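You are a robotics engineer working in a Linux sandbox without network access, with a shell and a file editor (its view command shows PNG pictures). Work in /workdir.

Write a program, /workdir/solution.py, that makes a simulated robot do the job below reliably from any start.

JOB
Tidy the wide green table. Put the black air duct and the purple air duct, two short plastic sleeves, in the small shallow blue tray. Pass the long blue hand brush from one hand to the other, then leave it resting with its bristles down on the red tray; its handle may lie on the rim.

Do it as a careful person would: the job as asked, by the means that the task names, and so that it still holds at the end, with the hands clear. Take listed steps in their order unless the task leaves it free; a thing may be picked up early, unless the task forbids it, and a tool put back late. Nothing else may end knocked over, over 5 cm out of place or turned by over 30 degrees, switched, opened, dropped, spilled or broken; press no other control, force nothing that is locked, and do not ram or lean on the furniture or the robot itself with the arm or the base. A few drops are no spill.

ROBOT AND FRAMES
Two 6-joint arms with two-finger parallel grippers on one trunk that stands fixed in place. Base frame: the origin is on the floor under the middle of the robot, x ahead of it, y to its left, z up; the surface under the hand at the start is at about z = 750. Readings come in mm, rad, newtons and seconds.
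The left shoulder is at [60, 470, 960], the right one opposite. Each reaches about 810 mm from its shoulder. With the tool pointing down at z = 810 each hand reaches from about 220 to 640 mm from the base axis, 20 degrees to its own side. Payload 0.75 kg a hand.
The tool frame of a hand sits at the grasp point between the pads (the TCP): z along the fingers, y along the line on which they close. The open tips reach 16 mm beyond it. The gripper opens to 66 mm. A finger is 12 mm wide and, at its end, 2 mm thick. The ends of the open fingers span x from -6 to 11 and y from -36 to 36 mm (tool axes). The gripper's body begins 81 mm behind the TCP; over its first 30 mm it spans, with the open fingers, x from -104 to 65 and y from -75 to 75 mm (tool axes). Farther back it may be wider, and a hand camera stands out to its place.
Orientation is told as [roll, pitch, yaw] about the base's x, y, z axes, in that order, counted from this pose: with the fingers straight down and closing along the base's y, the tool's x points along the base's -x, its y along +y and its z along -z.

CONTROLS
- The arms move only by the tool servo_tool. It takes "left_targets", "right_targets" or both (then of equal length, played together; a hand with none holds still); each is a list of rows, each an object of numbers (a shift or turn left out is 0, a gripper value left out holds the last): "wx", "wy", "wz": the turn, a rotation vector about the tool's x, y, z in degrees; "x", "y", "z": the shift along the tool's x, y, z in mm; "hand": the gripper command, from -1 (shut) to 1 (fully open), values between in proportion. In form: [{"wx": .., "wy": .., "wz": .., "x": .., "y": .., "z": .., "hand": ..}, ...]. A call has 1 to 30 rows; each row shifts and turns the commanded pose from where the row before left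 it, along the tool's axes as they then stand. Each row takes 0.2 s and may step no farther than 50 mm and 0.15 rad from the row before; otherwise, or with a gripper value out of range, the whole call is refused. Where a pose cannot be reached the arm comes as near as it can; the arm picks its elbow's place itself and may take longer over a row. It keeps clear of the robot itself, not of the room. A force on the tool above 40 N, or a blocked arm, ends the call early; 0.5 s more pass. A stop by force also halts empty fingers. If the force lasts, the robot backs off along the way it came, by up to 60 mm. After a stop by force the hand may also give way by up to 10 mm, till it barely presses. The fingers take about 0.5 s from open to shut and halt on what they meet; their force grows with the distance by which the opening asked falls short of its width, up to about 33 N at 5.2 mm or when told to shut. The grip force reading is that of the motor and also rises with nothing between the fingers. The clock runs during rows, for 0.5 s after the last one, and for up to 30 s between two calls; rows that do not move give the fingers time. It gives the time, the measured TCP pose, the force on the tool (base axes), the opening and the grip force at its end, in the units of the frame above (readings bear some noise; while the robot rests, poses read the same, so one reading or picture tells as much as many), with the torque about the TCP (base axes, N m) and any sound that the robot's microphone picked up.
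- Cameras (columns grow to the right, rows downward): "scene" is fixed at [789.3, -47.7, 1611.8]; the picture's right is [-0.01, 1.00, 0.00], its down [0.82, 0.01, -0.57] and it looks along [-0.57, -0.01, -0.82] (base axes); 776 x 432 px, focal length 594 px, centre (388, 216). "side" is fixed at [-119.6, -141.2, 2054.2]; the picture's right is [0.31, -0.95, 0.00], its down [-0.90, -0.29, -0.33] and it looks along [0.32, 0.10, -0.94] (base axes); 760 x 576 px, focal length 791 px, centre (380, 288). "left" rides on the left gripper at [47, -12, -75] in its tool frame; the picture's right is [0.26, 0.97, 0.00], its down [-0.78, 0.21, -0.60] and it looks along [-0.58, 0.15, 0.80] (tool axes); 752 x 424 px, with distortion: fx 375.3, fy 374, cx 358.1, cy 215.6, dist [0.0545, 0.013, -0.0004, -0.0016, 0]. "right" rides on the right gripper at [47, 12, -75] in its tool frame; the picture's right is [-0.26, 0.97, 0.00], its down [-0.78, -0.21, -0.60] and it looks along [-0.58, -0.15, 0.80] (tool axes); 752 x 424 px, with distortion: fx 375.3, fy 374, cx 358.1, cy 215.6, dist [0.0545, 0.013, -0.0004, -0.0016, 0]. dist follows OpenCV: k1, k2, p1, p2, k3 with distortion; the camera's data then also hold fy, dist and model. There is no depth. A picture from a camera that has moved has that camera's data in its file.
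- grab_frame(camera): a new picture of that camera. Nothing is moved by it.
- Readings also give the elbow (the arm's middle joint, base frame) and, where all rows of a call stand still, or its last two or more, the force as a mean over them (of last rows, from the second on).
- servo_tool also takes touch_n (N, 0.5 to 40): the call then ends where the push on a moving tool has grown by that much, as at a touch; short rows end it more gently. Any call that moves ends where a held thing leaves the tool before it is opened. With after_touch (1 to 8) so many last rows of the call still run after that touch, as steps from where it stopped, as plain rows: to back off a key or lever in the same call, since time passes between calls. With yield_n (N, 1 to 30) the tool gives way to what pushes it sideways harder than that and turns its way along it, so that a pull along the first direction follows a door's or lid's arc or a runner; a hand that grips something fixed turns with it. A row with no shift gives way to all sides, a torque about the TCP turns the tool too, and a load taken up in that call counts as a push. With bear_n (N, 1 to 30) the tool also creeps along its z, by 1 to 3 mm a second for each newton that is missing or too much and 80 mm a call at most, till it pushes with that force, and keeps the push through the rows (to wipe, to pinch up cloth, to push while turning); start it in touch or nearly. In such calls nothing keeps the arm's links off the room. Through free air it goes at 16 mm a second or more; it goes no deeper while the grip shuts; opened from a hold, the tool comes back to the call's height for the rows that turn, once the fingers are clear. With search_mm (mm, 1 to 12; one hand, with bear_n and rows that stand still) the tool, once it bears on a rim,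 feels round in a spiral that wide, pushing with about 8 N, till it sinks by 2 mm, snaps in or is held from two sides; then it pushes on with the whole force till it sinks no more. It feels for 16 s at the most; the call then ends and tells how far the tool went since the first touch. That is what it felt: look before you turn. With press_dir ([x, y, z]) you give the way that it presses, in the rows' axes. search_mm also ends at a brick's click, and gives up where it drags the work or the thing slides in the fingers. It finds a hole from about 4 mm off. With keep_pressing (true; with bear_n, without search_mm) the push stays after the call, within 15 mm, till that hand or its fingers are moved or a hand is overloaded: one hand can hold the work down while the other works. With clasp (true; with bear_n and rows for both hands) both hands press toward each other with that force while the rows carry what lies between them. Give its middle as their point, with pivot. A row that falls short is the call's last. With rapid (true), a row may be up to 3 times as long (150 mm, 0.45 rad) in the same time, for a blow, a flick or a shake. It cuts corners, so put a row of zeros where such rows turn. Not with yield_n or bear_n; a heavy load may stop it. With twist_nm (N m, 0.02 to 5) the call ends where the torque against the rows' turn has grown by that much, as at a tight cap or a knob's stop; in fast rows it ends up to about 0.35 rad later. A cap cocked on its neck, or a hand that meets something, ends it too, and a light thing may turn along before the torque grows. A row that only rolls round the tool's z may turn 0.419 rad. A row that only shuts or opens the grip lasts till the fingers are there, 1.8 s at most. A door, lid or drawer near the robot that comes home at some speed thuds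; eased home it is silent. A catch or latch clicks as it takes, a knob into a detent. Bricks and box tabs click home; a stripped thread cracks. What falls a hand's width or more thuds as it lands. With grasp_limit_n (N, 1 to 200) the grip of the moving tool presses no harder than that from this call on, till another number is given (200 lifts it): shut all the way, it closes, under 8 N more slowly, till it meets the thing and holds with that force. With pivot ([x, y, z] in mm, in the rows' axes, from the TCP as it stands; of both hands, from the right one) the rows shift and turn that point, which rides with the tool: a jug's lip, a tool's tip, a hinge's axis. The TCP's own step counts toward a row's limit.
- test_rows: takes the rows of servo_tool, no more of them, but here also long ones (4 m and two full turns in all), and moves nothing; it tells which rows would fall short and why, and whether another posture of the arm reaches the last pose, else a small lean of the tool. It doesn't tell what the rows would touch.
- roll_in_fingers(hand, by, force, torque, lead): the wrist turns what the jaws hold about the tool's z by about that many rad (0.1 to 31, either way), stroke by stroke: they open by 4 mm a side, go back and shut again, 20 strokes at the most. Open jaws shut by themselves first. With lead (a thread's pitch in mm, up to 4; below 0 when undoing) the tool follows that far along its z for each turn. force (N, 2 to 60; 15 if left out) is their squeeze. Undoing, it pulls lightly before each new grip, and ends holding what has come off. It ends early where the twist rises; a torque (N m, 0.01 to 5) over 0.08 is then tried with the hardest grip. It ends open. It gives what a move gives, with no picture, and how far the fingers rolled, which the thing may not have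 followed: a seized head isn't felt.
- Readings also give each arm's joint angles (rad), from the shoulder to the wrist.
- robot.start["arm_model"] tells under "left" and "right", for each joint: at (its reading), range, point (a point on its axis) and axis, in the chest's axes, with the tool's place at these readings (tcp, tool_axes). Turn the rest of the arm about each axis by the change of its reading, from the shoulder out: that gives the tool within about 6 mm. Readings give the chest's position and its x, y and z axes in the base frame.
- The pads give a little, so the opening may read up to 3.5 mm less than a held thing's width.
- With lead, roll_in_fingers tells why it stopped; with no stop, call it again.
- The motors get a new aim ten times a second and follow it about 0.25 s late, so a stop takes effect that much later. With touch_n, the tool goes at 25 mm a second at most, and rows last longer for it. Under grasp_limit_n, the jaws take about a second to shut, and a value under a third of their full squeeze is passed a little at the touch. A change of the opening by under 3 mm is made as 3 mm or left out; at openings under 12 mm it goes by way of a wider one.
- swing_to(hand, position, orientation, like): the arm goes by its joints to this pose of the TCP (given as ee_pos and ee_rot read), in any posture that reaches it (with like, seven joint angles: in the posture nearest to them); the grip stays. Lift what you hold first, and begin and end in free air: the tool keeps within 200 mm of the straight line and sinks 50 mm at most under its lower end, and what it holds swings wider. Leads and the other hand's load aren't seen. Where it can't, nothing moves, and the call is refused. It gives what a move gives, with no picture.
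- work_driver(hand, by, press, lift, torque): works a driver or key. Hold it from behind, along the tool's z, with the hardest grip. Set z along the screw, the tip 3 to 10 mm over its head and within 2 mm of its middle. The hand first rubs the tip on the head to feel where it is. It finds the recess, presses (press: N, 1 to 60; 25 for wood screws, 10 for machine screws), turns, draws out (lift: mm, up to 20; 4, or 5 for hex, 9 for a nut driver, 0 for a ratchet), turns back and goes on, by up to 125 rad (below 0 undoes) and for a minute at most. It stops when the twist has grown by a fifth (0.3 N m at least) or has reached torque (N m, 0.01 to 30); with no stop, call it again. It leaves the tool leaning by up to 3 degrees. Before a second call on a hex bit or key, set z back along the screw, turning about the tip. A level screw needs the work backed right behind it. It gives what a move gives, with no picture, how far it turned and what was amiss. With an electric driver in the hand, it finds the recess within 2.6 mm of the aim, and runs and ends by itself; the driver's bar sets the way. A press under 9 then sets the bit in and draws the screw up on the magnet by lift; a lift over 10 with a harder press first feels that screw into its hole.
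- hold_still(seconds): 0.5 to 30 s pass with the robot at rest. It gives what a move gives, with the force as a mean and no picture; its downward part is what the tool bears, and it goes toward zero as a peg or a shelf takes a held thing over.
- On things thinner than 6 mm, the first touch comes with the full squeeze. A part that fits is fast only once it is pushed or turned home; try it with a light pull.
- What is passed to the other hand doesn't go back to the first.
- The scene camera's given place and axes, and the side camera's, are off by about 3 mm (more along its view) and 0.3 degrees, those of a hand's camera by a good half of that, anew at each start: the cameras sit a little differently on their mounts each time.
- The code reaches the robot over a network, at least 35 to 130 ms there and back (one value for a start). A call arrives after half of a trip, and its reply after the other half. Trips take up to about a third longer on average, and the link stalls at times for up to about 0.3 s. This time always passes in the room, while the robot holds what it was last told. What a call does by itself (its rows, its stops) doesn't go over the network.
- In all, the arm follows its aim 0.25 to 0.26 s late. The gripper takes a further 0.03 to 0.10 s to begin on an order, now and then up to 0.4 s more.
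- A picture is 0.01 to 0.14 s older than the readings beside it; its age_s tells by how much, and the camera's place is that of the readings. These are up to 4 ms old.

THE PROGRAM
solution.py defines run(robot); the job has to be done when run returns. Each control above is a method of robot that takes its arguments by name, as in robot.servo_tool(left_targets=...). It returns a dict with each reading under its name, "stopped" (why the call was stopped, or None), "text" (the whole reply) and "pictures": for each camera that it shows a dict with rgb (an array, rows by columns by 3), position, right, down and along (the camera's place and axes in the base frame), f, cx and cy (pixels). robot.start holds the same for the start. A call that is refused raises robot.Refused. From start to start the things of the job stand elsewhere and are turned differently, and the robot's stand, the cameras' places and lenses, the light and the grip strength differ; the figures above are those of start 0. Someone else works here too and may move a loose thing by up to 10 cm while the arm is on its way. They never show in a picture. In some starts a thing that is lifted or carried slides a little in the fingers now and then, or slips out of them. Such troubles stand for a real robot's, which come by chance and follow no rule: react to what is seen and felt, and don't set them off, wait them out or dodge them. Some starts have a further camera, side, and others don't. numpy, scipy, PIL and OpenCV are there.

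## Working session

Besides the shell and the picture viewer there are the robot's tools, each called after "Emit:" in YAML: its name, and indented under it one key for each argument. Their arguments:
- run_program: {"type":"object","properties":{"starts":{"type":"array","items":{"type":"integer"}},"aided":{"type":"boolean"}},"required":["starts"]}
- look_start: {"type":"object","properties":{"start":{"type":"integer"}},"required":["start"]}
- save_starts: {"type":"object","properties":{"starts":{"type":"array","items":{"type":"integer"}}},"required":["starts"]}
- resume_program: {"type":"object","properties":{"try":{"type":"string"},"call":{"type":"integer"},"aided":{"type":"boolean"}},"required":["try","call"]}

Start 0 reads:
time_s: 0.0
left_ee_pos: [376.8, 181.2, 1000.3]
left_ee_rot: [0.005, 0.009, -0.002]
left_ft_force: [0.0, -0.2, -0.1]
left_torque: [-0.02, -0.04, -0.01]
left_grip_width: 66.1
left_finger_force: 0.0
left_joint angles: [0.738, 0.253, 0.0, 1.436, 0.002, 1.464, 0.737]
left_elbow: [157.9, 381.2, 1235.9]
right_ee_pos: [359.1, -214.4, 1068.6]
right_ee_rot: [-0.007, 0.007, 0.0]
right_ft_force: [0.2, 0.6, 0.3]
right_torque: [-0.05, 0.05, -0.01]
right_grip_width: 66.1
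right_finger_force: 0.1
right_joint angles: [0.707, 0.124, 0.0, 1.386, 0.0, 1.642, 0.705]
right_elbow: [132.9, -406.9, 1250.0]
chest position: [-0.2, -0.2, 959.9]
chest axes: [[1.0, -0.0002, 0.0], [0.0002, 1.0, 0.0], [0.0, 0.0, 1.0]]
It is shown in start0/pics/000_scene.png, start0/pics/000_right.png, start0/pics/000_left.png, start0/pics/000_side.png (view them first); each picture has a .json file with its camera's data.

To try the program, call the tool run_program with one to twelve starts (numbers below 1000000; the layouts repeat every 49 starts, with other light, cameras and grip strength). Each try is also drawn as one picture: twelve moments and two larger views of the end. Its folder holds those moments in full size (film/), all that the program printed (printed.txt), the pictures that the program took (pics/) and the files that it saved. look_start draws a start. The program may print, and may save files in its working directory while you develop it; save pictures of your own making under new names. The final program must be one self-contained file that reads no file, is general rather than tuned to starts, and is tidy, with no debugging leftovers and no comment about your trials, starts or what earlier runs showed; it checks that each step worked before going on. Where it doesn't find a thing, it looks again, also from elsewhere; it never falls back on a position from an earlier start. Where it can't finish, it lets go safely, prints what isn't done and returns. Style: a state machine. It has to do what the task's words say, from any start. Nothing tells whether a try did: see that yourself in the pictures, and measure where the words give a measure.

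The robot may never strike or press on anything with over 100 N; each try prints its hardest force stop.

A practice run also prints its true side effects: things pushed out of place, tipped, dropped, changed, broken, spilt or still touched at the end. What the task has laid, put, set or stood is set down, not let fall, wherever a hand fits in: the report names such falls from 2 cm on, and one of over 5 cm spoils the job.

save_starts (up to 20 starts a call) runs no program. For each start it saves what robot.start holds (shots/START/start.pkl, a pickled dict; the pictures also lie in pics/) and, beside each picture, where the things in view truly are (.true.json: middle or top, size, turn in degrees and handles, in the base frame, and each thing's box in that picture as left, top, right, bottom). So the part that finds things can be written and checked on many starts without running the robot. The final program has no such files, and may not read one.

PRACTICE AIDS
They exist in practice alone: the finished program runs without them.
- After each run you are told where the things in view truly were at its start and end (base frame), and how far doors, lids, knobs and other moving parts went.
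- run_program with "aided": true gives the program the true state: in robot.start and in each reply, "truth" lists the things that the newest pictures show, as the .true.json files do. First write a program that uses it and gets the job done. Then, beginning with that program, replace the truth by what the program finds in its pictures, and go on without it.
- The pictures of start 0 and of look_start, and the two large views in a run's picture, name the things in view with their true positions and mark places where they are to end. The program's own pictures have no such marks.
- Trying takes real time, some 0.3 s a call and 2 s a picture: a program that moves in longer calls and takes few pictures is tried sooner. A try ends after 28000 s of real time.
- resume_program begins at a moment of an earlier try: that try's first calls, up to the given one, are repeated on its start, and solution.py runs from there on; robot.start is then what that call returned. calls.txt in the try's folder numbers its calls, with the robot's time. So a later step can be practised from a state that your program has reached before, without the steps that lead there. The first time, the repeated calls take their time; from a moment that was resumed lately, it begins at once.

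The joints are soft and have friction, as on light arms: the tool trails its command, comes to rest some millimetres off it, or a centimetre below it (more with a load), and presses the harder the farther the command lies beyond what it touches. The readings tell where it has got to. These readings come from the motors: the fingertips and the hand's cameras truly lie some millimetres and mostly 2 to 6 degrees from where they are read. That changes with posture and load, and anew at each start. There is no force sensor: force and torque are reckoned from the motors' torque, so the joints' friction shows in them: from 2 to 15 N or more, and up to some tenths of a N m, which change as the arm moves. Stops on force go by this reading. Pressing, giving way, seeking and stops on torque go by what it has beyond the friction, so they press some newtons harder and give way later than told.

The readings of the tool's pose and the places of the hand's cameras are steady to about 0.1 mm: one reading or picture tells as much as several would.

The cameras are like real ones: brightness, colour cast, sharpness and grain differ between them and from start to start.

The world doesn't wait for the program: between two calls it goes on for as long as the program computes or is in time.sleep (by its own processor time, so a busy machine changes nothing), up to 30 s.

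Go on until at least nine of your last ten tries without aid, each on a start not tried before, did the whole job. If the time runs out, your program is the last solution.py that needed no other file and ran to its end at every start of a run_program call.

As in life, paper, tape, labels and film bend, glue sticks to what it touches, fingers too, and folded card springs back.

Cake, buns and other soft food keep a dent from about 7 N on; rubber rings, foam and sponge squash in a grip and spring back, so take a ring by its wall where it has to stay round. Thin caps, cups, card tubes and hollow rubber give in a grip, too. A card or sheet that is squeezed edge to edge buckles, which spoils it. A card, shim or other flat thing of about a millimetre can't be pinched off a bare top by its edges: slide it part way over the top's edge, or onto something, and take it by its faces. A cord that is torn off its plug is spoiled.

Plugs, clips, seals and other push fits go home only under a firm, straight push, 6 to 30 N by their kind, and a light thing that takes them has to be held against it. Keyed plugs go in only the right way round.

```bash
cd /workdir; ls -laR . | head -60; nproc; free -g; python3 -c "import numpy, scipy, cv2, PIL; print(numpy.__version__, scipy.__version__, cv2.__version__, PIL.__version__)"; python3 --version; pip list 2>/dev/null
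```

```text
.:
total 16
drwxr-xr-x  4 agent agent 4096 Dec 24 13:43 .
drwxr-xr-x 22 root  root  4096 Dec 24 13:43 ..
drwxr-xr-x  2 agent agent 4096 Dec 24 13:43 pics
drwxr-xr-x  3 agent agent 4096 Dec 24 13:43 start0

./pics:
total 8
drwxr-xr-x 2 agent agent 4096 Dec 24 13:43 .
drwxr-xr-x 4 agent agent 4096 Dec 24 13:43 ..

./start0:
total 12
drwxr-xr-x 3 agent agent 4096 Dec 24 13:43 .
drwxr-xr-x 4 agent agent 4096 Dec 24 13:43 ..
drwxr-xr-x 2 agent agent 4096 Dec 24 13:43 pics

./start0/pics:
total 1976
drwxr-xr-x 2 agent agent   4096 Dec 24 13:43 .
drwxr-xr-x 3 agent agent   4096 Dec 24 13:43 ..
-rw-r--r-- 1 agent agent    272 Jan  1  1970 000_left.json
-rw-r--r-- 1 agent agent 499941 Jan  1  1970 000_left.png
-rw-r--r-- 1 agent agent    275 Jan  1  1970 000_right.json
-rw-r--r-- 1 agent agent 414042 Jan  1  1970 000_right.png
-rw-r--r-- 1 agent agent    196 Jan  1  1970 000_scene.json
-rw-r--r-- 1 agent agent 407475 Jan  1  1970 000_scene.png
-rw-r--r-- 1 agent agent    198 Jan  1  1970 000_side.json
-rw-r--r-- 1 agent agent 667202 Jan  1  1970 000_side.png
2
               total        used        free      shared  buff/cache   available
Mem:               3           0           3           0           0           3
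Swap:              0           0           0
2.3.5 1.16.1 4.12.0 12.3.0
Python 3.13.15
```

View /workdir/start0/pics/000_scene.png

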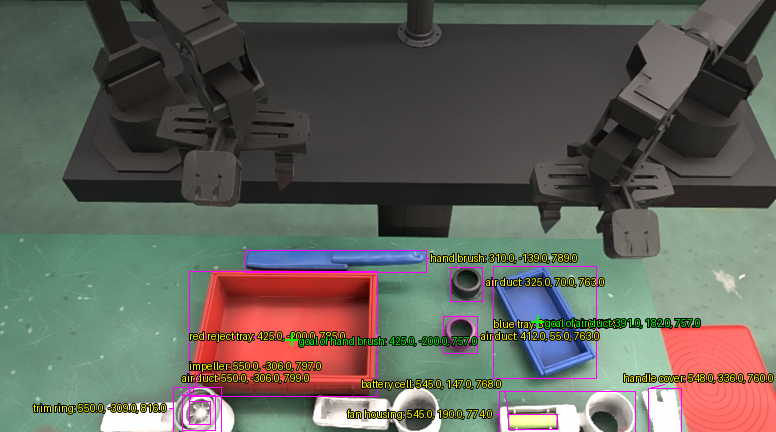

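View /workdir/start0/pics/000_right.png

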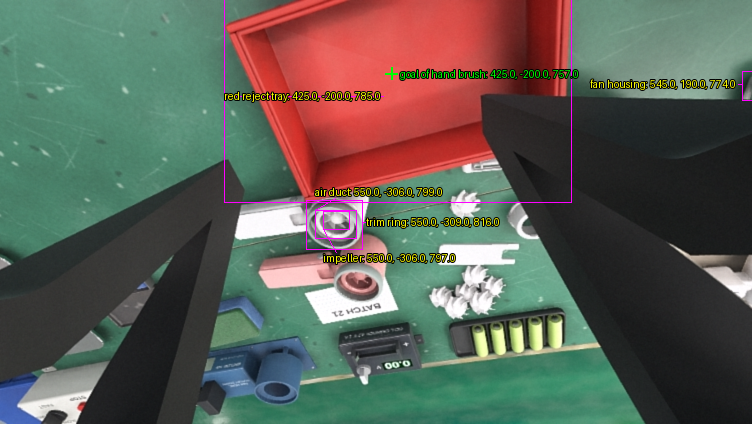

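View /workdir/start0/pics/000_left.png

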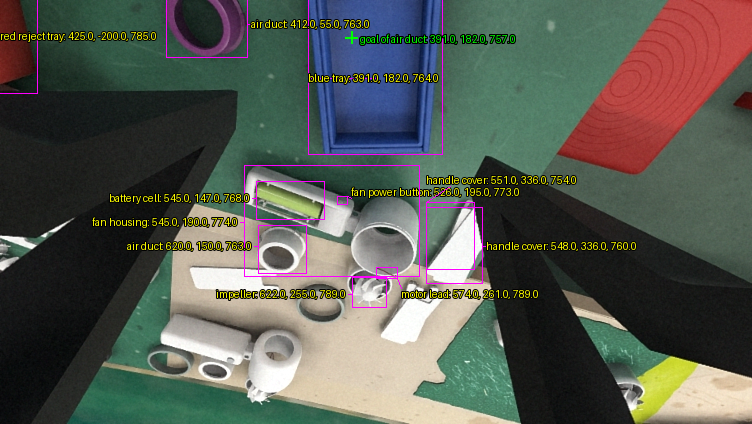

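View /workdir/start0/pics/000_side.png

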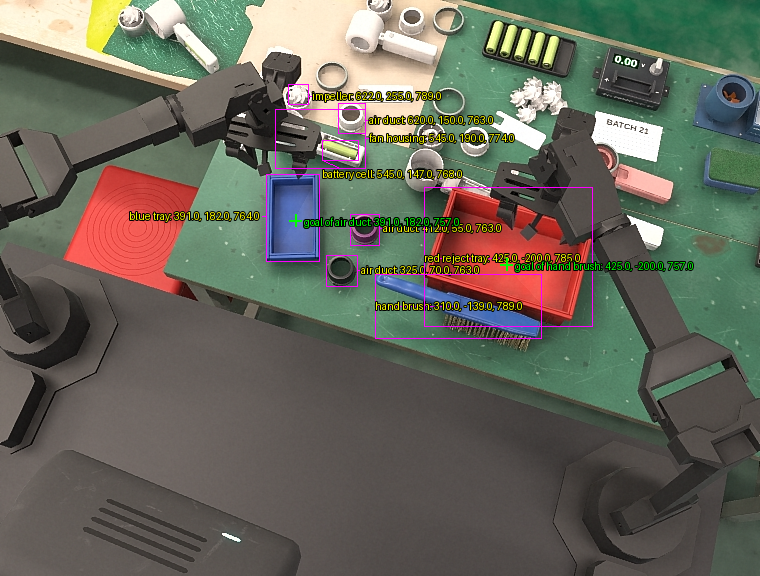

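Emit:
save_starts:
  starts: [0,1,2,3,4,5,6,7,8,9,10,11,12,13,14,15,16,17,18,19]

```text
shots/0: start.pkl, pics/000_scene.true.json, pics/000_right.true.json, pics/000_left.true.json, pics/000_side.true.json
shots/1: start.pkl, pics/000_scene.true.json, pics/000_right.true.json, pics/000_left.true.json, pics/000_side.true.json
shots/2: start.pkl, pics/000_scene.true.json, pics/000_right.true.json, pics/000_left.true.json, pics/000_side.true.json
shots/3: start.pkl, pics/000_scene.true.json, pics/000_right.true.json, pics/000_left.true.json, pics/000_side.true.json
shots/4: start.pkl, pics/000_scene.true.json, pics/000_right.true.json, pics/000_left.true.json, pics/000_side.true.json
shots/5: start.pkl, pics/000_scene.true.json, pics/000_right.true.json, pics/000_left.true.json, pics/000_side.true.json
shots/6: start.pkl, pics/000_scene.true.json, pics/000_right.true.json, pics/000_left.true.json, pics/000_side.true.json
shots/7: start.pkl, pics/000_scene.true.json, pics/000_right.true.json, pics/000_left.true.json, pics/000_side.true.json
shots/8: start.pkl, pics/000_scene.true.json, pics/000_right.true.json, pics/000_left.true.json, pics/000_side.true.json
shots/9: start.pkl, pics/000_scene.true.json, pics/000_right.true.json, pics/000_left.true.json, pics/000_side.true.json
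shots/10: start.pkl, pics/000_scene.true.json, pics/000_right.true.json, pics/000_left.true.json, pics/000_side.true.json
shots/11: start.pkl, pics/000_scene.true.json, pics/000_right.true.json, pics/000_left.true.json, pics/000_side.true.json
shots/12: start.pkl, pics/000_scene.true.json, pics/000_right.true.json, pics/000_left.true.json, pics/000_side.true.json
shots/13: start.pkl, pics/000_scene.true.json, pics/000_right.true.json, pics/000_left.true.json, pics/000_side.true.json
shots/14: start.pkl, pics/000_scene.true.json, pics/000_right.true.json, pics/000_left.true.json, pics/000_side.true.json
shots/15: start.pkl, pics/000_scene.true.json, pics/000_right.true.json, pics/000_left.true.json, pics/000_side.true.json
shots/16: start.pkl, pics/000_scene.true.json, pics/000_right.true.json, pics/000_left.true.json, pics/000_side.true.json
shots/17: start.pkl, pics/000_scene.true.json, pics/000_right.true.json, pics/000_left.true.json, pics/000_side.true.json
shots/18: start.pkl, pics/000_scene.true.json, pics/000_right.true.json, pics/000_left.true.json, pics/000_side.true.json
shots/19: start.pkl, pics/000_scene.true.json, pics/000_right.true.json, pics/000_left.true.json, pics/000_side.true.json
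```

```bash
cd /workdir; cat start0/pics/*.json
```

```text
{"position": [330.2, 167.7, 1076.9], "right": [-0.2545, 0.9671, 0.0088], "down": [0.7813, 0.2003, 0.5911], "along": [0.57, 0.1573, -0.8065], "f": 375.3, "cx": 358.1, "cy": 215.6, "fy": 374.0, "dist": [0.0545, 0.013, -0.0004, -0.0016, 0], "model": "radial", "age_s": 0.052}{"position": [312.7, -201.0, 1145.0], "right": [0.2557, 0.9667, -0.007], "down": [0.7803, -0.2021, 0.5918], "along": [0.5707, -0.1567, -0.806], "f": 375.3, "cx": 358.1, "cy": 215.6, "fy": 374.0, "dist": [0.0545, 0.013, -0.0004, -0.0016, 0], "model": "radial", "age_s": 0.034}{"position": [789.3, -47.7, 1611.8], "right": [-0.0102, 0.9999, 0.0], "down": [0.8193, 0.0084, -0.5732], "along": [-0.5732, -0.0059, -0.8194], "f": 593.5, "cx": 388.0, "cy": 216.0, "age_s": 0.097}{"position": [-119.6, -141.2, 2054.2], "right": [0.3065, -0.9519, 0.0], "down": [-0.8978, -0.2891, -0.3322], "along": [0.3162, 0.1018, -0.9432], "f": 791.3, "cx": 380.0, "cy": 288.0, "age_s": 0.129}
```

Emit:
save_starts:
  starts: [20,21,22,23,24,25,26,27,28,29,30,31,32,33,34]

```text
shots/20: start.pkl, pics/000_scene.true.json, pics/000_right.true.json, pics/000_left.true.json, pics/000_side.true.json
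shots/21: start.pkl, pics/000_scene.true.json, pics/000_right.true.json, pics/000_left.true.json, pics/000_side.true.json
shots/22: start.pkl, pics/000_scene.true.json, pics/000_right.true.json, pics/000_left.true.json, pics/000_side.true.json
shots/23: start.pkl, pics/000_scene.true.json, pics/000_right.true.json, pics/000_left.true.json, pics/000_side.true.json
shots/24: start.pkl, pics/000_scene.true.json, pics/000_right.true.json, pics/000_left.true.json, pics/000_side.true.json
shots/25: start.pkl, pics/000_scene.true.json, pics/000_right.true.json, pics/000_left.true.json, pics/000_side.true.json
shots/26: start.pkl, pics/000_scene.true.json, pics/000_right.true.json, pics/000_left.true.json, pics/000_side.true.json
shots/27: start.pkl, pics/000_scene.true.json, pics/000_right.true.json, pics/000_left.true.json, pics/000_side.true.json
shots/28: start.pkl, pics/000_scene.true.json, pics/000_right.true.json, pics/000_left.true.json, pics/000_side.true.json
shots/29: start.pkl, pics/000_scene.true.json, pics/000_right.true.json, pics/000_left.true.json, pics/000_side.true.json
shots/30: start.pkl, pics/000_scene.true.json, pics/000_right.true.json, pics/000_left.true.json, pics/000_side.true.json
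shots/31: start.pkl, pics/000_scene.true.json, pics/000_right.true.json, pics/000_left.true.json, pics/000_side.true.json
shots/32: start.pkl, pics/000_scene.true.json, pics/000_right.true.json, pics/000_left.true.json, pics/000_side.true.json
shots/33: start.pkl, pics/000_scene.true.json, pics/000_right.true.json, pics/000_left.true.json, pics/000_side.true.json
shots/34: start.pkl, pics/000_scene.true.json, pics/000_right.true.json, pics/000_left.true.json, pics/000_side.true.json
```

```bash
cd /workdir; ls shots/0 shots/0/pics; cat shots/0/pics/000_scene.true.json; echo; cat shots/0/pics/000_side.true.json; echo; python3 -c "
import pickle
s=pickle.load(open('shots/0/start.pkl','rb'))
for k,v in s.items():
    if k=='pictures':
        for c,p in v.items(): print(c,{a:(b.shape if hasattr(b,'shape') else b) for a,b in p.items()})
    else: print(k,':',v)
"
```

```text
shots/0:
pics
start.pkl

shots/0/pics:
000_left.json
000_left.png
000_left.true.json
000_right.json
000_right.png
000_right.true.json
000_scene.json
000_scene.png
000_scene.true.json
000_side.json
000_side.png
000_side.true.json
{"time_s": 0.0, "things": [{"name": "air duct", "centre": [325.0, 70.0, 763.0], "size": [52.0, 49.0, 26.0], "yaw": 175.0, "tilt": 0, "foot_top_z": [750.0, 776.0], "box": [450, 267, 482, 301]}, {"name": "blue tray", "centre": [391.0, 182.0, 764.0], "size": [162.0, 92.0, 28.0], "yaw": 20.0, "tilt": 0, "foot_top_z": [750.0, 778.0], "box": [493, 266, 596, 378]}, {"name": "air duct", "centre": [412.0, 55.0, 763.0], "size": [52.0, 49.0, 26.0], "yaw": 106.0, "tilt": 0, "foot_top_z": [750.0, 776.0], "box": [443, 316, 477, 353]}, {"name": "hand brush", "centre": [310.0, -139.0, 789.0], "size": [284.0, 36.0, 78.0], "yaw": -90.0, "tilt": 0, "foot_top_z": [750.0, 828.0], "handles": [[310.0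, -55.0, 813.0]], "box": [245, 250, 426, 272]}, {"name": "red reject tray", "centre": [425.0, -200.0, 785.0], "size": [252.0, 172.0, 70.0], "yaw": -90.0, "tilt": 0, "foot_top_z": [750.0, 820.0], "box": [189, 271, 377, 396]}, {"name": "fan power button", "centre": [526.0, 195.0, 773.0], "handles": [[524.0, 195.0, 773.0]], "moves": "slides", "axis": [1.0, 0.0, 0.0], "now": -0.0, "shut_open": [0.0, 2.0]}, {"name": "fan housing", "centre": [545.0, 190.0, 774.0], "size": [176.0, 62.0, 56.0], "yaw": -90.0, "tilt": 7, "foot_top_z": [735.0, 814.0], "box": [499, 391, 635, 432]}, {"name": "battery cell", "centre": [545.0, 147.0, 768.0], "size": [65.0, 17.0, 17.0], "yaw": -90.0, "tilt": 8, "foot_top_z": [755.0, 781.0], "box": [508, 414, 557, 429]}, {"name": "motor lead", "centre": [574.0, 261.0, 789.0], "corners": [[596.0, 254.0, 771.0], [566.0, 270.0, 781.0], [566.0, 252.0, 811.0], [593.0, 252.0, 771.0]], "top_z": 813.0}, {"name": "trim ring", "centre": [550.0, -309.0, 816.0], "size": [62.0, 59.0, 12.0], "yaw": -90.0, "tilt": 7, "foot_top_z": [806.0, 826.0], "box": [173, 387, 221, 432]}, {"name": "impeller", "centre": [622.0, 255.0, 789.0], "size": [36.0, 35.0, 14.0], "yaw": -90.0, "tilt": 0, "foot_top_z": [782.0, 796.0]}, {"name": "handle cover", "centre": [548.0, 336.0, 760.0], "size": [104.0, 36.0, 3.0], "yaw": -6.0, "tilt": 0, "foot_top_z": [759.0, 762.0], "box": [648, 388, 681, 432]}, {"name": "air duct", "centre": [550.0, -306.0, 799.0], "size": [52.0, 49.0, 26.0], "yaw": -90.0, "tilt": 7, "foot_top_z": [783.0, 816.0], "box": [182, 395, 215, 430]}, {"name": "impeller", "centre": [550.0, -306.0, 797.0], "size": [36.0, 35.0, 14.0], "yaw": -90.0, "tilt": 7, "foot_top_z": [788.0, 807.0], "box": [189, 401, 210, 424]}, {"name": "air duct", "centre": [620.0, 150.0, 763.0], "size":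 [52.0, 49.0, 26.0], "yaw": -90.0, "tilt": 0, "foot_top_z": [750.0, 776.0]}, {"name": "handle cover", "centre": [551.0, 336.0, 754.0], "size": [104.0, 36.0, 3.0], "yaw": -3.0, "tilt": 0, "foot_top_z": [753.0, 756.0]}]}
{"time_s": 0.0, "things": [{"name": "air duct", "centre": [325.0, 70.0, 763.0], "size": [52.0, 49.0, 26.0], "yaw": 175.0, "tilt": 0, "foot_top_z": [750.0, 776.0], "box": [326, 255, 357, 286]}, {"name": "blue tray", "centre": [391.0, 182.0, 764.0], "size": [162.0, 92.0, 28.0], "yaw": 20.0, "tilt": 0, "foot_top_z": [750.0, 778.0], "box": [266, 174, 319, 261]}, {"name": "air duct", "centre": [412.0, 55.0, 763.0], "size": [52.0, 49.0, 26.0], "yaw": 106.0, "tilt": 0, "foot_top_z": [750.0, 776.0], "box": [350, 214, 379, 245]}, {"name": "hand brush", "centre": [310.0, -139.0, 789.0], "size": [284.0, 36.0, 78.0], "yaw": -90.0, "tilt": 0, "foot_top_z": [750.0, 828.0], "handles": [[310.0, -55.0, 813.0]], "box": [375, 274, 541, 338]}, {"name": "red reject tray", "centre": [425.0, -200.0, 785.0], "size": [252.0, 172.0, 70.0], "yaw": -90.0, "tilt": 0, "foot_top_z": [750.0, 820.0], "box": [424, 187, 592, 326]}, {"name": "fan power button", "centre": [526.0, 195.0, 773.0], "handles": [[524.0, 195.0, 773.0]], "moves": "slides", "axis": [1.0, 0.0, 0.0], "now": -0.0, "shut_open": [0.0, 2.0]}, {"name": "fan housing", "centre": [545.0, 190.0, 774.0], "size": [176.0, 62.0, 56.0], "yaw": -90.0, "tilt": 7, "foot_top_z": [735.0, 814.0], "box": [275, 109, 365, 168]}, {"name": "battery cell", "centre": [545.0, 147.0, 768.0], "size": [65.0, 17.0, 17.0], "yaw": -90.0, "tilt": 8, "foot_top_z": [755.0, 781.0], "box": [322, 140, 358, 160]}, {"name": "motor lead", "centre": [574.0, 261.0, 789.0], "corners": [[596.0, 254.0, 771.0], [566.0, 270.0, 781.0], [566.0, 252.0, 811.0], [593.0, 252.0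, 771.0]], "top_z": 813.0}, {"name": "trim ring", "centre": [550.0, -309.0, 816.0], "size": [62.0, 59.0, 12.0], "yaw": -90.0, "tilt": 7, "foot_top_z": [806.0, 826.0]}, {"name": "impeller", "centre": [622.0, 255.0, 789.0], "size": [36.0, 35.0, 14.0], "yaw": -90.0, "tilt": 0, "foot_top_z": [782.0, 796.0], "box": [288, 84, 308, 104]}, {"name": "handle cover", "centre": [548.0, 336.0, 760.0], "size": [104.0, 36.0, 3.0], "yaw": -6.0, "tilt": 0, "foot_top_z": [759.0, 762.0]}, {"name": "air duct", "centre": [550.0, -306.0, 799.0], "size": [52.0, 49.0, 26.0], "yaw": -90.0, "tilt": 7, "foot_top_z": [783.0, 816.0]}, {"name": "impeller", "centre": [550.0, -306.0, 797.0], "size": [36.0, 35.0, 14.0], "yaw": -90.0, "tilt": 7, "foot_top_z": [788.0, 807.0]}, {"name": "air duct", "centre": [620.0, 150.0, 763.0], "size": [52.0, 49.0, 26.0], "yaw": -90.0, "tilt": 0, "foot_top_z": [750.0, 776.0], "box": [338, 103, 365, 133]}, {"name": "handle cover", "centre": [551.0, 336.0, 754.0], "size": [104.0, 36.0, 3.0], "yaw": -3.0, "tilt": 0, "foot_top_z": [753.0, 756.0]}]}
stopped : None
text : time_s: 0.0
left_ee_pos: [376.8, 181.2, 1000.3]
left_ee_rot: [0.005, 0.009, -0.002]
left_ft_force: [0.0, -0.2, -0.1]
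left_torque: [-0.02, -0.04, -0.01]
left_grip_width: 66.1
left_finger_force: 0.0
left_joint angles: [0.738, 0.253, 0.0, 1.436, 0.002, 1.464, 0.737]
left_elbow: [157.9, 381.2, 1235.9]
right_ee_pos: [359.1, -214.4, 1068.6]
right_ee_rot: [-0.007, 0.007, 0.0]
right_ft_force: [0.2, 0.6, 0.3]
right_torque: [-0.05, 0.05, -0.01]
right_grip_width: 66.1
right_finger_force: 0.1
right_joint angles: [0.707, 0.124, 0.0, 1.386, 0.0, 1.642, 0.705]
right_elbow: [132.9, -406.9, 1250.0]
chest position: [-0.2, -0.2, 959.9]
chest axes: [[1.0, -0.0002, 0.0], [0.0002, 1.0, 0.0], [0.0, 0.0, 1.0]]
time_s : 0.0
left_ee_pos : [376.8, 181.2, 1000.3]
left_ee_rot : [0.005, 0.009, -0.002]
left_ft_force : [0.0, -0.2, -0.1]
left_torque : [-0.02, -0.04, -0.01]
left_grip_width : 66.1
left_finger_force : 0.0
left_joint angles : [0.738, 0.253, 0.0, 1.436, 0.002, 1.464, 0.737]
left_elbow : [157.9, 381.2, 1235.9]
right_ee_pos : [359.1, -214.4, 1068.6]
right_ee_rot : [-0.007, 0.007, 0.0]
right_ft_force : [0.2, 0.6, 0.3]
right_torque : [-0.05, 0.05, -0.01]
right_grip_width : 66.1
right_finger_force : 0.1
right_joint angles : [0.707, 0.124, 0.0, 1.386, 0.0, 1.642, 0.705]
right_elbow : [132.9, -406.9, 1250.0]
chest position : [-0.2, -0.2, 959.9]
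chest axes : [[1.0, -0.0002, 0.0], [0.0002, 1.0, 0.0], [0.0, 0.0, 1.0]]
scene {'position': (3,), 'right': (3,), 'down': (3,), 'along': (3,), 'f': 593.5, 'cx': 388.0, 'cy': 216.0, 'age_s': 0.097, 'rgb': (432, 776, 3)}
right {'position': (3,), 'right': (3,), 'down': (3,), 'along': (3,), 'f': 375.3, 'cx': 358.1, 'cy': 215.6, 'fy': 374.0, 'dist': (5,), 'model': 'radial', 'age_s': 0.034, 'rgb': (424, 752, 3)}
left {'position': (3,), 'right': (3,), 'down': (3,), 'along': (3,), 'f': 375.3, 'cx': 358.1, 'cy': 215.6, 'fy': 374.0, 'dist': (5,), 'model': 'radial', 'age_s': 0.052, 'rgb': (424, 752, 3)}
side {'position': (3,), 'right': (3,), 'down': (3,), 'along': (3,), 'f': 791.3, 'cx': 380.0, 'cy': 288.0, 'age_s': 0.129, 'rgb': (576, 760, 3)}
arm_model : {'left': {'at': [0.73827, 0.25307, 0.0, 1.43553, 0.00262, 1.46416, 0.73618], 'range': [[-3.05433, 3.05433], [-1.81514, 1.22173], [0.0, 0.0], [0.03491, 3.10669], [-3.05433, 3.05433], [-1.8326, 2.19911], [-3.05433, 3.05433]], 'point': [[60.0, 470.0, -48.1], [60.0, 470.0, 0.0], [60.0, 470.0, 0.0], [158.2, 380.7, 275.5], [305.1, 247.0, 252.0], [378.6, 180.2, 240.3], [377.5, 180.8, 135.5]], 'axis': [[0.0, 0.0, -1.0], [0.673, 0.7397, 0.0], [0.0, 0.0, 0.0], [0.673, 0.7397, 0.0], [-0.7345, 0.6683, 0.1176], [0.6728, 0.7399, -0.0026], [0.0101, -0.0057, 0.9999]], 'slides': [False, False, False, False, False, False, False], 'tcp': [376.6, 181.3, 40.5], 'tool_axes': [[-1.0, 0.001, 0.0093], [0.0011, 1.0, 0.0057], [-0.0093, 0.0057, -0.9999]]}, 'right': {'at': [0.70686, 0.12427, 0.0, 1.38614, 0.00052, 1.64201, 0.70564], 'range': [[-3.05433, 3.05433], [-1.81514, 1.22173], [0.0, 0.0], [0.03491, 3.10669], [-3.05433, 3.05433], [-1.8326, 2.19911], [-3.05433, 3.05433]], 'point': [[60.0, -470.0, -48.0], [60.0, -470.0, 0.0], [60.0, -470.0, 0.0], [133.2, -407.5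, 290.3], [285.0, -277.8, 302.4], [360.9, -213.0, 308.4], [360.0, -213.7, 203.7]], 'axis': [[0.0, 0.0, 1.0], [-0.6495, 0.7604, 0.0], [0.0, 0.0, 0.0], [-0.6495, 0.7604, 0.0], [0.759, 0.6483, 0.0603], [-0.6495, 0.7603, 0.0005], [-0.0086, -0.0067, -0.9999]], 'slides': [False, False, False, False, False, False, False], 'tcp': [359.3, -214.3, 108.7], 'tool_axes': [[-1.0, -0.0005, 0.0078], [-0.0006, 1.0, -0.0067], [-0.0078, -0.0067, -0.9999]]}}
```

Emit:
save_starts:
  starts: [35,36,37,38,39,40,41,42,43,44,45,46,47,48]

```text
shots/35: start.pkl, pics/000_scene.true.json, pics/000_right.true.json, pics/000_left.true.json, pics/000_side.true.json
shots/36: start.pkl, pics/000_scene.true.json, pics/000_right.true.json, pics/000_left.true.json, pics/000_side.true.json
shots/37: start.pkl, pics/000_scene.true.json, pics/000_right.true.json, pics/000_left.true.json, pics/000_side.true.json
shots/38: start.pkl, pics/000_scene.true.json, pics/000_right.true.json, pics/000_left.true.json, pics/000_side.true.json
shots/39: start.pkl, pics/000_scene.true.json, pics/000_right.true.json, pics/000_left.true.json, pics/000_side.true.json
shots/40: start.pkl, pics/000_scene.true.json, pics/000_right.true.json, pics/000_left.true.json, pics/000_side.true.json
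shots/41: start.pkl, pics/000_scene.true.json, pics/000_right.true.json, pics/000_left.true.json, pics/000_side.true.json
shots/42: start.pkl, pics/000_scene.true.json, pics/000_right.true.json, pics/000_left.true.json, pics/000_side.true.json
shots/43: start.pkl, pics/000_scene.true.json, pics/000_right.true.json, pics/000_left.true.json, pics/000_side.true.json
shots/44: start.pkl, pics/000_scene.true.json, pics/000_right.true.json, pics/000_left.true.json, pics/000_side.true.json
shots/45: start.pkl, pics/000_scene.true.json, pics/000_right.true.json, pics/000_left.true.json, pics/000_side.true.json
shots/46: start.pkl, pics/000_scene.true.json, pics/000_right.true.json, pics/000_left.true.json, pics/000_side.true.json
shots/47: start.pkl, pics/000_scene.true.json, pics/000_right.true.json, pics/000_left.true.json, pics/000_side.true.json
shots/48: start.pkl, pics/000_scene.true.json, pics/000_right.true.json, pics/000_left.true.json, pics/000_side.true.json
```

```bash
cd /workdir; mkdir -p dev; cat > dev/table.py <<'EOF'
import json, glob, pickle, os
for s in sorted(int(d) for d in os.listdir('shots')):
    th={}
    for f in glob.glob(f'shots/{s}/pics/*.true.json'):
        for t in json.load(open(f))['things']:
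            th[(t['name'],tuple(t['centre']))]=t
    st=pickle.load(open(f'shots/{s}/start.pkl','rb'))
    out=[]
    for (n,c),t in th.items():
        if n in('hand brush','blue tray','red reject tray') or (n=='air duct' and c[0]<520):
            out.append(f"{n[:6]} {[int(v) for v in c]} y{t['yaw']:.0f} t{t['tilt']}"+(f" h{[int(v) for v in t['handles'][0]]}" if 'handles' in t else '')+(f" {t['size']}" if s<3 else ''))
    print(s, 'side' in st['pictures'], ' | '.join(out))
EOF
python3 dev/table.py
```

```text
0 True air du [325, 70, 763] y175 t0 [52.0, 49.0, 26.0] | blue t [391, 182, 764] y20 t0 [162.0, 92.0, 28.0] | air du [412, 55, 763] y106 t0 [52.0, 49.0, 26.0] | hand b [310, -139, 789] y-90 t0 h[310, -55, 813] [284.0, 36.0, 78.0] | red re [425, -200, 785] y-90 t0 [252.0, 172.0, 70.0]
1 True air du [285, 51, 763] y80 t0 [52.0, 49.0, 26.0] | blue t [292, 187, 764] y-88 t0 [162.0, 92.0, 28.0] | air du [401, 182, 763] y-4 t0 [52.0, 49.0, 26.0] | hand b [241, -251, 789] y-83 t0 h[230, -167, 813] [284.0, 36.0, 78.0] | red re [375, -200, 785] y-90 t0 [252.0, 172.0, 70.0] | air du [500, -306, 799] y-90 t7 [52.0, 49.0, 26.0]
2 True air du [401, 81, 763] y-125 t0 [52.0, 49.0, 26.0] | blue t [398, 219, 764] y-103 t0 [162.0, 92.0, 28.0] | air du [383, -22, 763] y-75 t0 [52.0, 49.0, 26.0] | hand b [281, -312, 789] y90 t0 h[281, -397, 813] [284.0, 36.0, 78.0] | red re [425, -250, 785] y-90 t0 [252.0, 172.0, 70.0]
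3 True air du [285, 62, 763] y133 t0 | blue t [358, 197, 764] y-4 t0 | air du [384, 0, 763] y125 t0 | hand b [247, -195, 789] y85 t0 h[240, -279, 813] | red re [375, -200, 785] y-90 t0 | air du [500, -306, 799] y-90 t7
4 True air du [269, 145, 763] y136 t0 | blue t [337, 260, 764] y-171 t0 | air du [440, 51, 763] y60 t0 | hand b [277, -348, 789] y87 t0 h[273, -432, 813] | red re [425, -250, 785] y-90 t0
5 True air du [345, 121, 763] y-7 t0 | blue t [429, 209, 764] y0 t0 | air du [479, 77, 763] y-90 t0 | hand b [317, -207, 789] y-103 t0 h[335, -124, 813] | red re [475, -300, 785] y-90 t0
6 True air du [267, 63, 763] y142 t0 | blue t [353, 207, 764] y-130 t0 | air du [390, -2, 763] y20 t0 | hand b [310, -189, 789] y-90 t0 h[310, -104, 813] | red re [425, -250, 785] y-90 t0
7 True air du [479, 91, 763] y-75 t0 | blue t [456, 197, 764] y172 t0 | air du [476, 2, 763] y154 t0 | hand b [301, -128, 789] y-86 t0 h[295, -43, 813] | red re [475, -200, 785] y-90 t0
8 True air du [307, 63, 763] y-174 t0 | blue t [433, 273, 764] y-55 t0 | air du [508, 39, 763] y-88 t0 | hand b [347, -189, 789] y87 t0 h[343, -273, 813] | red re [475, -200, 785] y-90 t0
9 True air du [321, 138, 763] y-169 t0 | blue t [360, 272, 764] y0 t0 | air du [438, -68, 763] y33 t0 | hand b [266, -191, 789] y-78 t0 h[249, -107, 813] | red re [425, -250, 785] y-90 t0
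10 True air du [266, 201, 763] y-117 t0 | blue t [393, 269, 764] y-79 t0 | air du [394, 3, 763] y80 t0 | hand b [278, -181, 789] y100 t0 h[293, -264, 813] | red re [425, -200, 785] y-90 t0
11 True air du [263, -33, 763] y-64 t0 | blue t [395, 291, 764] y59 t0 | air du [401, 54, 763] y-146 t0 | hand b [264, -277, 789] y79 t0 h[248, -360, 813] | red re [425, -200, 785] y-90 t0
12 True air du [328, -8, 763] y-2 t0 | blue t [363, 167, 764] y-66 t0 | air du [439, -67, 763] y-11 t0 | hand b [310, -189, 789] y-90 t0 h[310, -104, 813] | red re [425, -250, 785] y-90 t0
13 True air du [486, 128, 763] y-151 t0 | blue t [396, 265, 764] y81 t0 | air du [505, 9, 763] y176 t0 | hand b [313, -143, 789] y-95 t0 h[319, -58, 813] | red re [475, -200, 785] y-90 t0
14 True air du [360, 146, 763] y178 t0 | blue t [301, 257, 764] y19 t0 | air du [339, 34, 763] y-65 t0 | hand b [260, -139, 789] y-90 t0 h[260, -55, 813] | red re [375, -200, 785] y-90 t0 | air du [500, -306, 799] y-90 t7
15 True air du [244, 69, 763] y-17 t0 | blue t [338, 261, 764] y108 t0 | air du [361, 108, 763] y-9 t0 | hand b [223, -248, 789] y81 t0 h[209, -332, 813] | red re [375, -200, 785] y-90 t0
16 True air du [309, 189, 763] y-167 t0 | blue t [426, 205, 764] y97 t0 | air du [433, 21, 763] y35 t0 | hand b [325, -134, 789] y-88 t0 h[322, -50, 813] | red re [475, -200, 785] y-90 t0
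17 True air du [266, 59, 763] y28 t0 | blue t [340, 215, 764] y23 t0 | air du [441, 60, 763] y-71 t0 | hand b [267, -244, 789] y96 t0 h[276, -329, 813] | red re [425, -200, 785] y-90 t0
18 True air du [342, 52, 763] y-168 t0 | blue t [328, 220, 764] y-169 t0 | air du [420, 63, 763] y-12 t0 | hand b [286, -151, 789] y-98 t0 h[298, -67, 813] | red re [425, -200, 785] y-90 t0
19 True air du [347, 0, 763] y102 t0 | blue t [386, 233, 764] y179 t0 | air du [454, -5, 763] y-6 t0 | hand b [275, -262, 789] y-87 t0 h[271, -178, 813] | red re [425, -250, 785] y-90 t0
20 True air du [333, 138, 763] y-45 t0 | blue t [293, 241, 764] y1 t0 | air du [439, -19, 763] y-100 t0 | hand b [274, -66, 789] y-90 t0 h[275, 18, 813] | red re [425, -200, 785] y-90 t0
21 True air du [344, 72, 763] y16 t0 | blue t [338, 242, 764] y-66 t0 | air du [424, 44, 763] y-57 t0 | hand b [310, -189, 789] y-90 t0 h[310, -104, 813] | red re [425, -250, 785] y-90 t0
22 True air du [281, 163, 763] y-96 t0 | blue t [380, 180, 764] y-90 t0 | air du [237, -7, 763] y91 t0 | hand b [237, -374, 789] y98 t0 h[249, -458, 813] | red re [375, -250, 785] y-90 t0
23 True air du [393, 99, 763] y-90 t0 | blue t [485, 274, 764] y-86 t0 | air du [480, 36, 763] y-70 t0 | hand b [355, -126, 789] y-84 t0 h[346, -41, 813] | red re [525, -150, 785] y-90 t0
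24 True air du [373, 114, 763] y148 t0 | blue t [327, 292, 764] y-33 t0 | air du [376, -15, 763] y-113 t0 | hand b [227, -109, 789] y-90 t0 h[228, -24, 813] | red re [375, -200, 785] y-90 t0
25 True air du [268, 261, 763] y9 t0 | blue t [380, 280, 764] y-90 t0 | air du [279, 140, 763] y-153 t0 | hand b [260, -89, 789] y-90 t0 h[260, -5, 813] | red re [375, -150, 785] y-90 t0 | air du [500, -256, 799] y-90 t7
26 True air du [292, 30, 763] y135 t0 | blue t [276, 180, 764] y-72 t0 | air du [396, 141, 763] y114 t0 | hand b [228, -227, 789] y-88 t0 h[224, -143, 813] | red re [375, -250, 785] y-90 t0
27 True air du [323, -1, 763] y92 t0 | blue t [304, 260, 764] y-29 t0 | air du [440, 17, 763] y-1 t0 | hand b [265, -263, 789] y78 t0 h[248, -346, 813] | red re [425, -200, 785] y-90 t0
28 True air du [395, 77, 763] y-73 t0 | blue t [355, 215, 764] y170 t0 | air du [472, -23, 763] y-151 t0 | hand b [308, -177, 789] y94 t0 h[315, -261, 813] | red re [475, -200, 785] y-90 t0
29 True air du [240, 163, 763] y4 t0 | blue t [287, 308, 764] y-13 t0 | air du [420, 90, 763] y94 t0 | hand b [218, -36, 789] y-80 t0 h[203, 47, 813] | red re [375, -200, 785] y-90 t0 | air du [500, -306, 799] y-90 t7
30 True air du [434, 122, 763] y37 t0 | blue t [457, 232, 764] y-168 t0 | air du [476, 4, 763] y1 t0 | hand b [316, -95, 789] y-77 t0 h[297, -12, 813] | red re [475, -200, 785] y-90 t0
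31 True air du [235, 83, 763] y-100 t0 | blue t [291, 233, 764] y-159 t0 | air du [362, -30, 763] y-88 t0 | hand b [230, -259, 789] y-95 t0 h[238, -174, 813] | red re [375, -250, 785] y-90 t0
32 True air du [284, 70, 763] y-14 t0 | blue t [323, 171, 764] y-172 t0 | air du [327, -65, 763] y-118 t0 | hand b [212, -273, 789] y86 t0 h[206, -357, 813] | red re [375, -250, 785] y-90 t0 | air du [500, -356, 799] y-90 t7
33 True air du [301, 75, 763] y-102 t0 | blue t [408, 174, 764] y-84 t0 | air du [429, 10, 763] y-36 t0 | hand b [310, -139, 789] y-90 t0 h[310, -54, 813] | red re [425, -200, 785] y-90 t0
34 True air du [219, 107, 763] y-118 t0 | blue t [322, 248, 764] y158 t0 | air du [352, 104, 763] y-76 t0 | hand b [246, -156, 789] y-85 t0 h[239, -71, 813] | red re [375, -200, 785] y-90 t0 | air du [500, -306, 799] y-90 t7
35 True air du [243, 242, 763] y97 t0 | blue t [366, 197, 764] y108 t0 | air du [337, 10, 763] y-165 t0 | hand b [230, -68, 789] y-91 t0 h[231, 16, 813] | red re [375, -200, 785] y-90 t0 | air du [500, -306, 799] y-90 t7
36 True air du [283, 81, 763] y-11 t0 | blue t [355, 307, 764] y-98 t0 | air du [370, 174, 763] y-94 t0 | hand b [242, -170, 789] y-86 t0 h[237, -86, 813] | red re [375, -200, 785] y-90 t0 | air du [500, -306, 799] y-90 t7
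37 True air du [308, 103, 763] y32 t0 | blue t [338, 235, 764] y36 t0 | air du [314, 22, 763] y166 t0 | hand b [234, -175, 789] y-98 t0 h[246, -91, 813] | red re [375, -200, 785] y-90 t0
38 True air du [329, 4, 763] y129 t0 | blue t [399, 139, 764] y176 t0 | air du [431, -17, 763] y41 t0 | hand b [339, -319, 789] y83 t0 h[328, -403, 813] | red re [475, -300, 785] y-90 t0
39 True air du [256, 39, 763] y-161 t0 | blue t [300, 242, 764] y-74 t0 | air du [404, -10, 763] y-18 t0 | hand b [293, -190, 789] y-92 t0 h[296, -106, 813] | red re [425, -250, 785] y-90 t0
40 True air du [216, 78, 763] y-71 t0 | blue t [335, 211, 764] y90 t0 | air du [361, 73, 763] y67 t0 | hand b [210, -139, 789] y-90 t0 h[210, -54, 813] | red re [325, -200, 785] y-90 t0 | air du [450, -306, 799] y-90 t7
41 True air du [236, 244, 763] y-6 t0 | blue t [374, 357, 764] y83 t0 | air du [380, 86, 763] y-174 t0 | hand b [217, -96, 789] y-82 t0 h[204, -12, 813] | red re [375, -150, 785] y-90 t0 | air du [500, -256, 799] y-90 t7
42 True air du [455, 76, 763] y-139 t0 | blue t [377, 227, 764] y148 t0 | air du [341, -6, 763] y26 t0 | hand b [268, -270, 789] y95 t0 h[275, -355, 813] | red re [425, -200, 785] y-90 t0
43 True air du [391, 100, 763] y-45 t0 | blue t [390, 266, 764] y57 t0 | air du [474, 69, 763] y97 t0 | hand b [282, -89, 789] y-99 t0 h[296, -5, 813] | red re [425, -200, 785] y-90 t0
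44 True air du [289, 57, 763] y-82 t0 | blue t [305, 212, 764] y-48 t0 | air du [465, 98, 763] y2 t0 | hand b [252, -318, 789] y94 t0 h[258, -402, 813] | red re [425, -250, 785] y-90 t0
45 True air du [280, 159, 763] y171 t0 | blue t [327, 303, 764] y-15 t0 | air du [400, 69, 763] y134 t0 | hand b [310, -89, 789] y-90 t0 h[310, -4, 813] | red re [425, -150, 785] y-90 t0
46 True air du [329, 118, 763] y64 t0 | blue t [298, 304, 764] y-57 t0 | air du [446, 122, 763] y39 t0 | hand b [275, -111, 789] y-97 t0 h[285, -27, 813] | red re [425, -150, 785] y-90 t0
47 True air du [241, 174, 763] y133 t0 | blue t [353, 264, 764] y-91 t0 | air du [347, 30, 763] y-8 t0 | hand b [235, -285, 789] y96 t0 h[244, -370, 813] | red re [375, -200, 785] y-90 t0 | air du [500, -306, 799] y-90 t7
48 True air du [397, 61, 763] y-18 t0 | blue t [383, 289, 764] y154 t0 | air du [475, 72, 763] y157 t0 | hand b [313, -105, 789] y-87 t0 h[309, -21, 813] | red re [475, -200, 785] y-90 t0
```

```bash
cd /workdir; cat > dev/mont.py <<'EOF'
import sys, cv2, numpy as np
def mont(files, out, cols=2, crop=None, scale=1.0, labels=None):
    ims=[]
    for i,f in enumerate(files):
        im=cv2.imread(f) if isinstance(f,str) else f
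        if crop: im=im[crop[1]:crop[3],crop[0]:crop[2]]
        im=cv2.resize(im,None,fx=scale,fy=scale,interpolation=cv2.INTER_CUBIC if scale>1 else cv2.INTER_AREA)
        lab=labels[i] if labels else (f[-32:] if isinstance(f,str) else str(i))
        cv2.putText(im,lab,(4,14),0,0.45,(0,255,255),1)
        ims.append(im)
    h=max(i.shape[0] for i in ims); w=max(i.shape[1] for i in ims)
    rows=(len(ims)+cols-1)//cols
    M=np.zeros((rows*h,cols*w,3),np.uint8)
    for i,im in enumerate(ims):
        M[i//cols*h:i//cols*h+im.shape[0], i%cols*w:i%cols*w+im.shape[1]]=im
    cv2.imwrite(out,M)
if __name__=='__main__':
    mont(sys.argv[4:],sys.argv[1],int(sys.argv[2]),scale=float(sys.argv[3]))
EOF
python3 dev/mont.py dev/m1.png 2 1 shots/{1,2,3,4,5,6,7,8}/pics/000_scene.png
python3 dev/mont.py dev/m2.png 2 1 shots/{1,2,3,4}/pics/000_side.png
```

```text
(no output)
```

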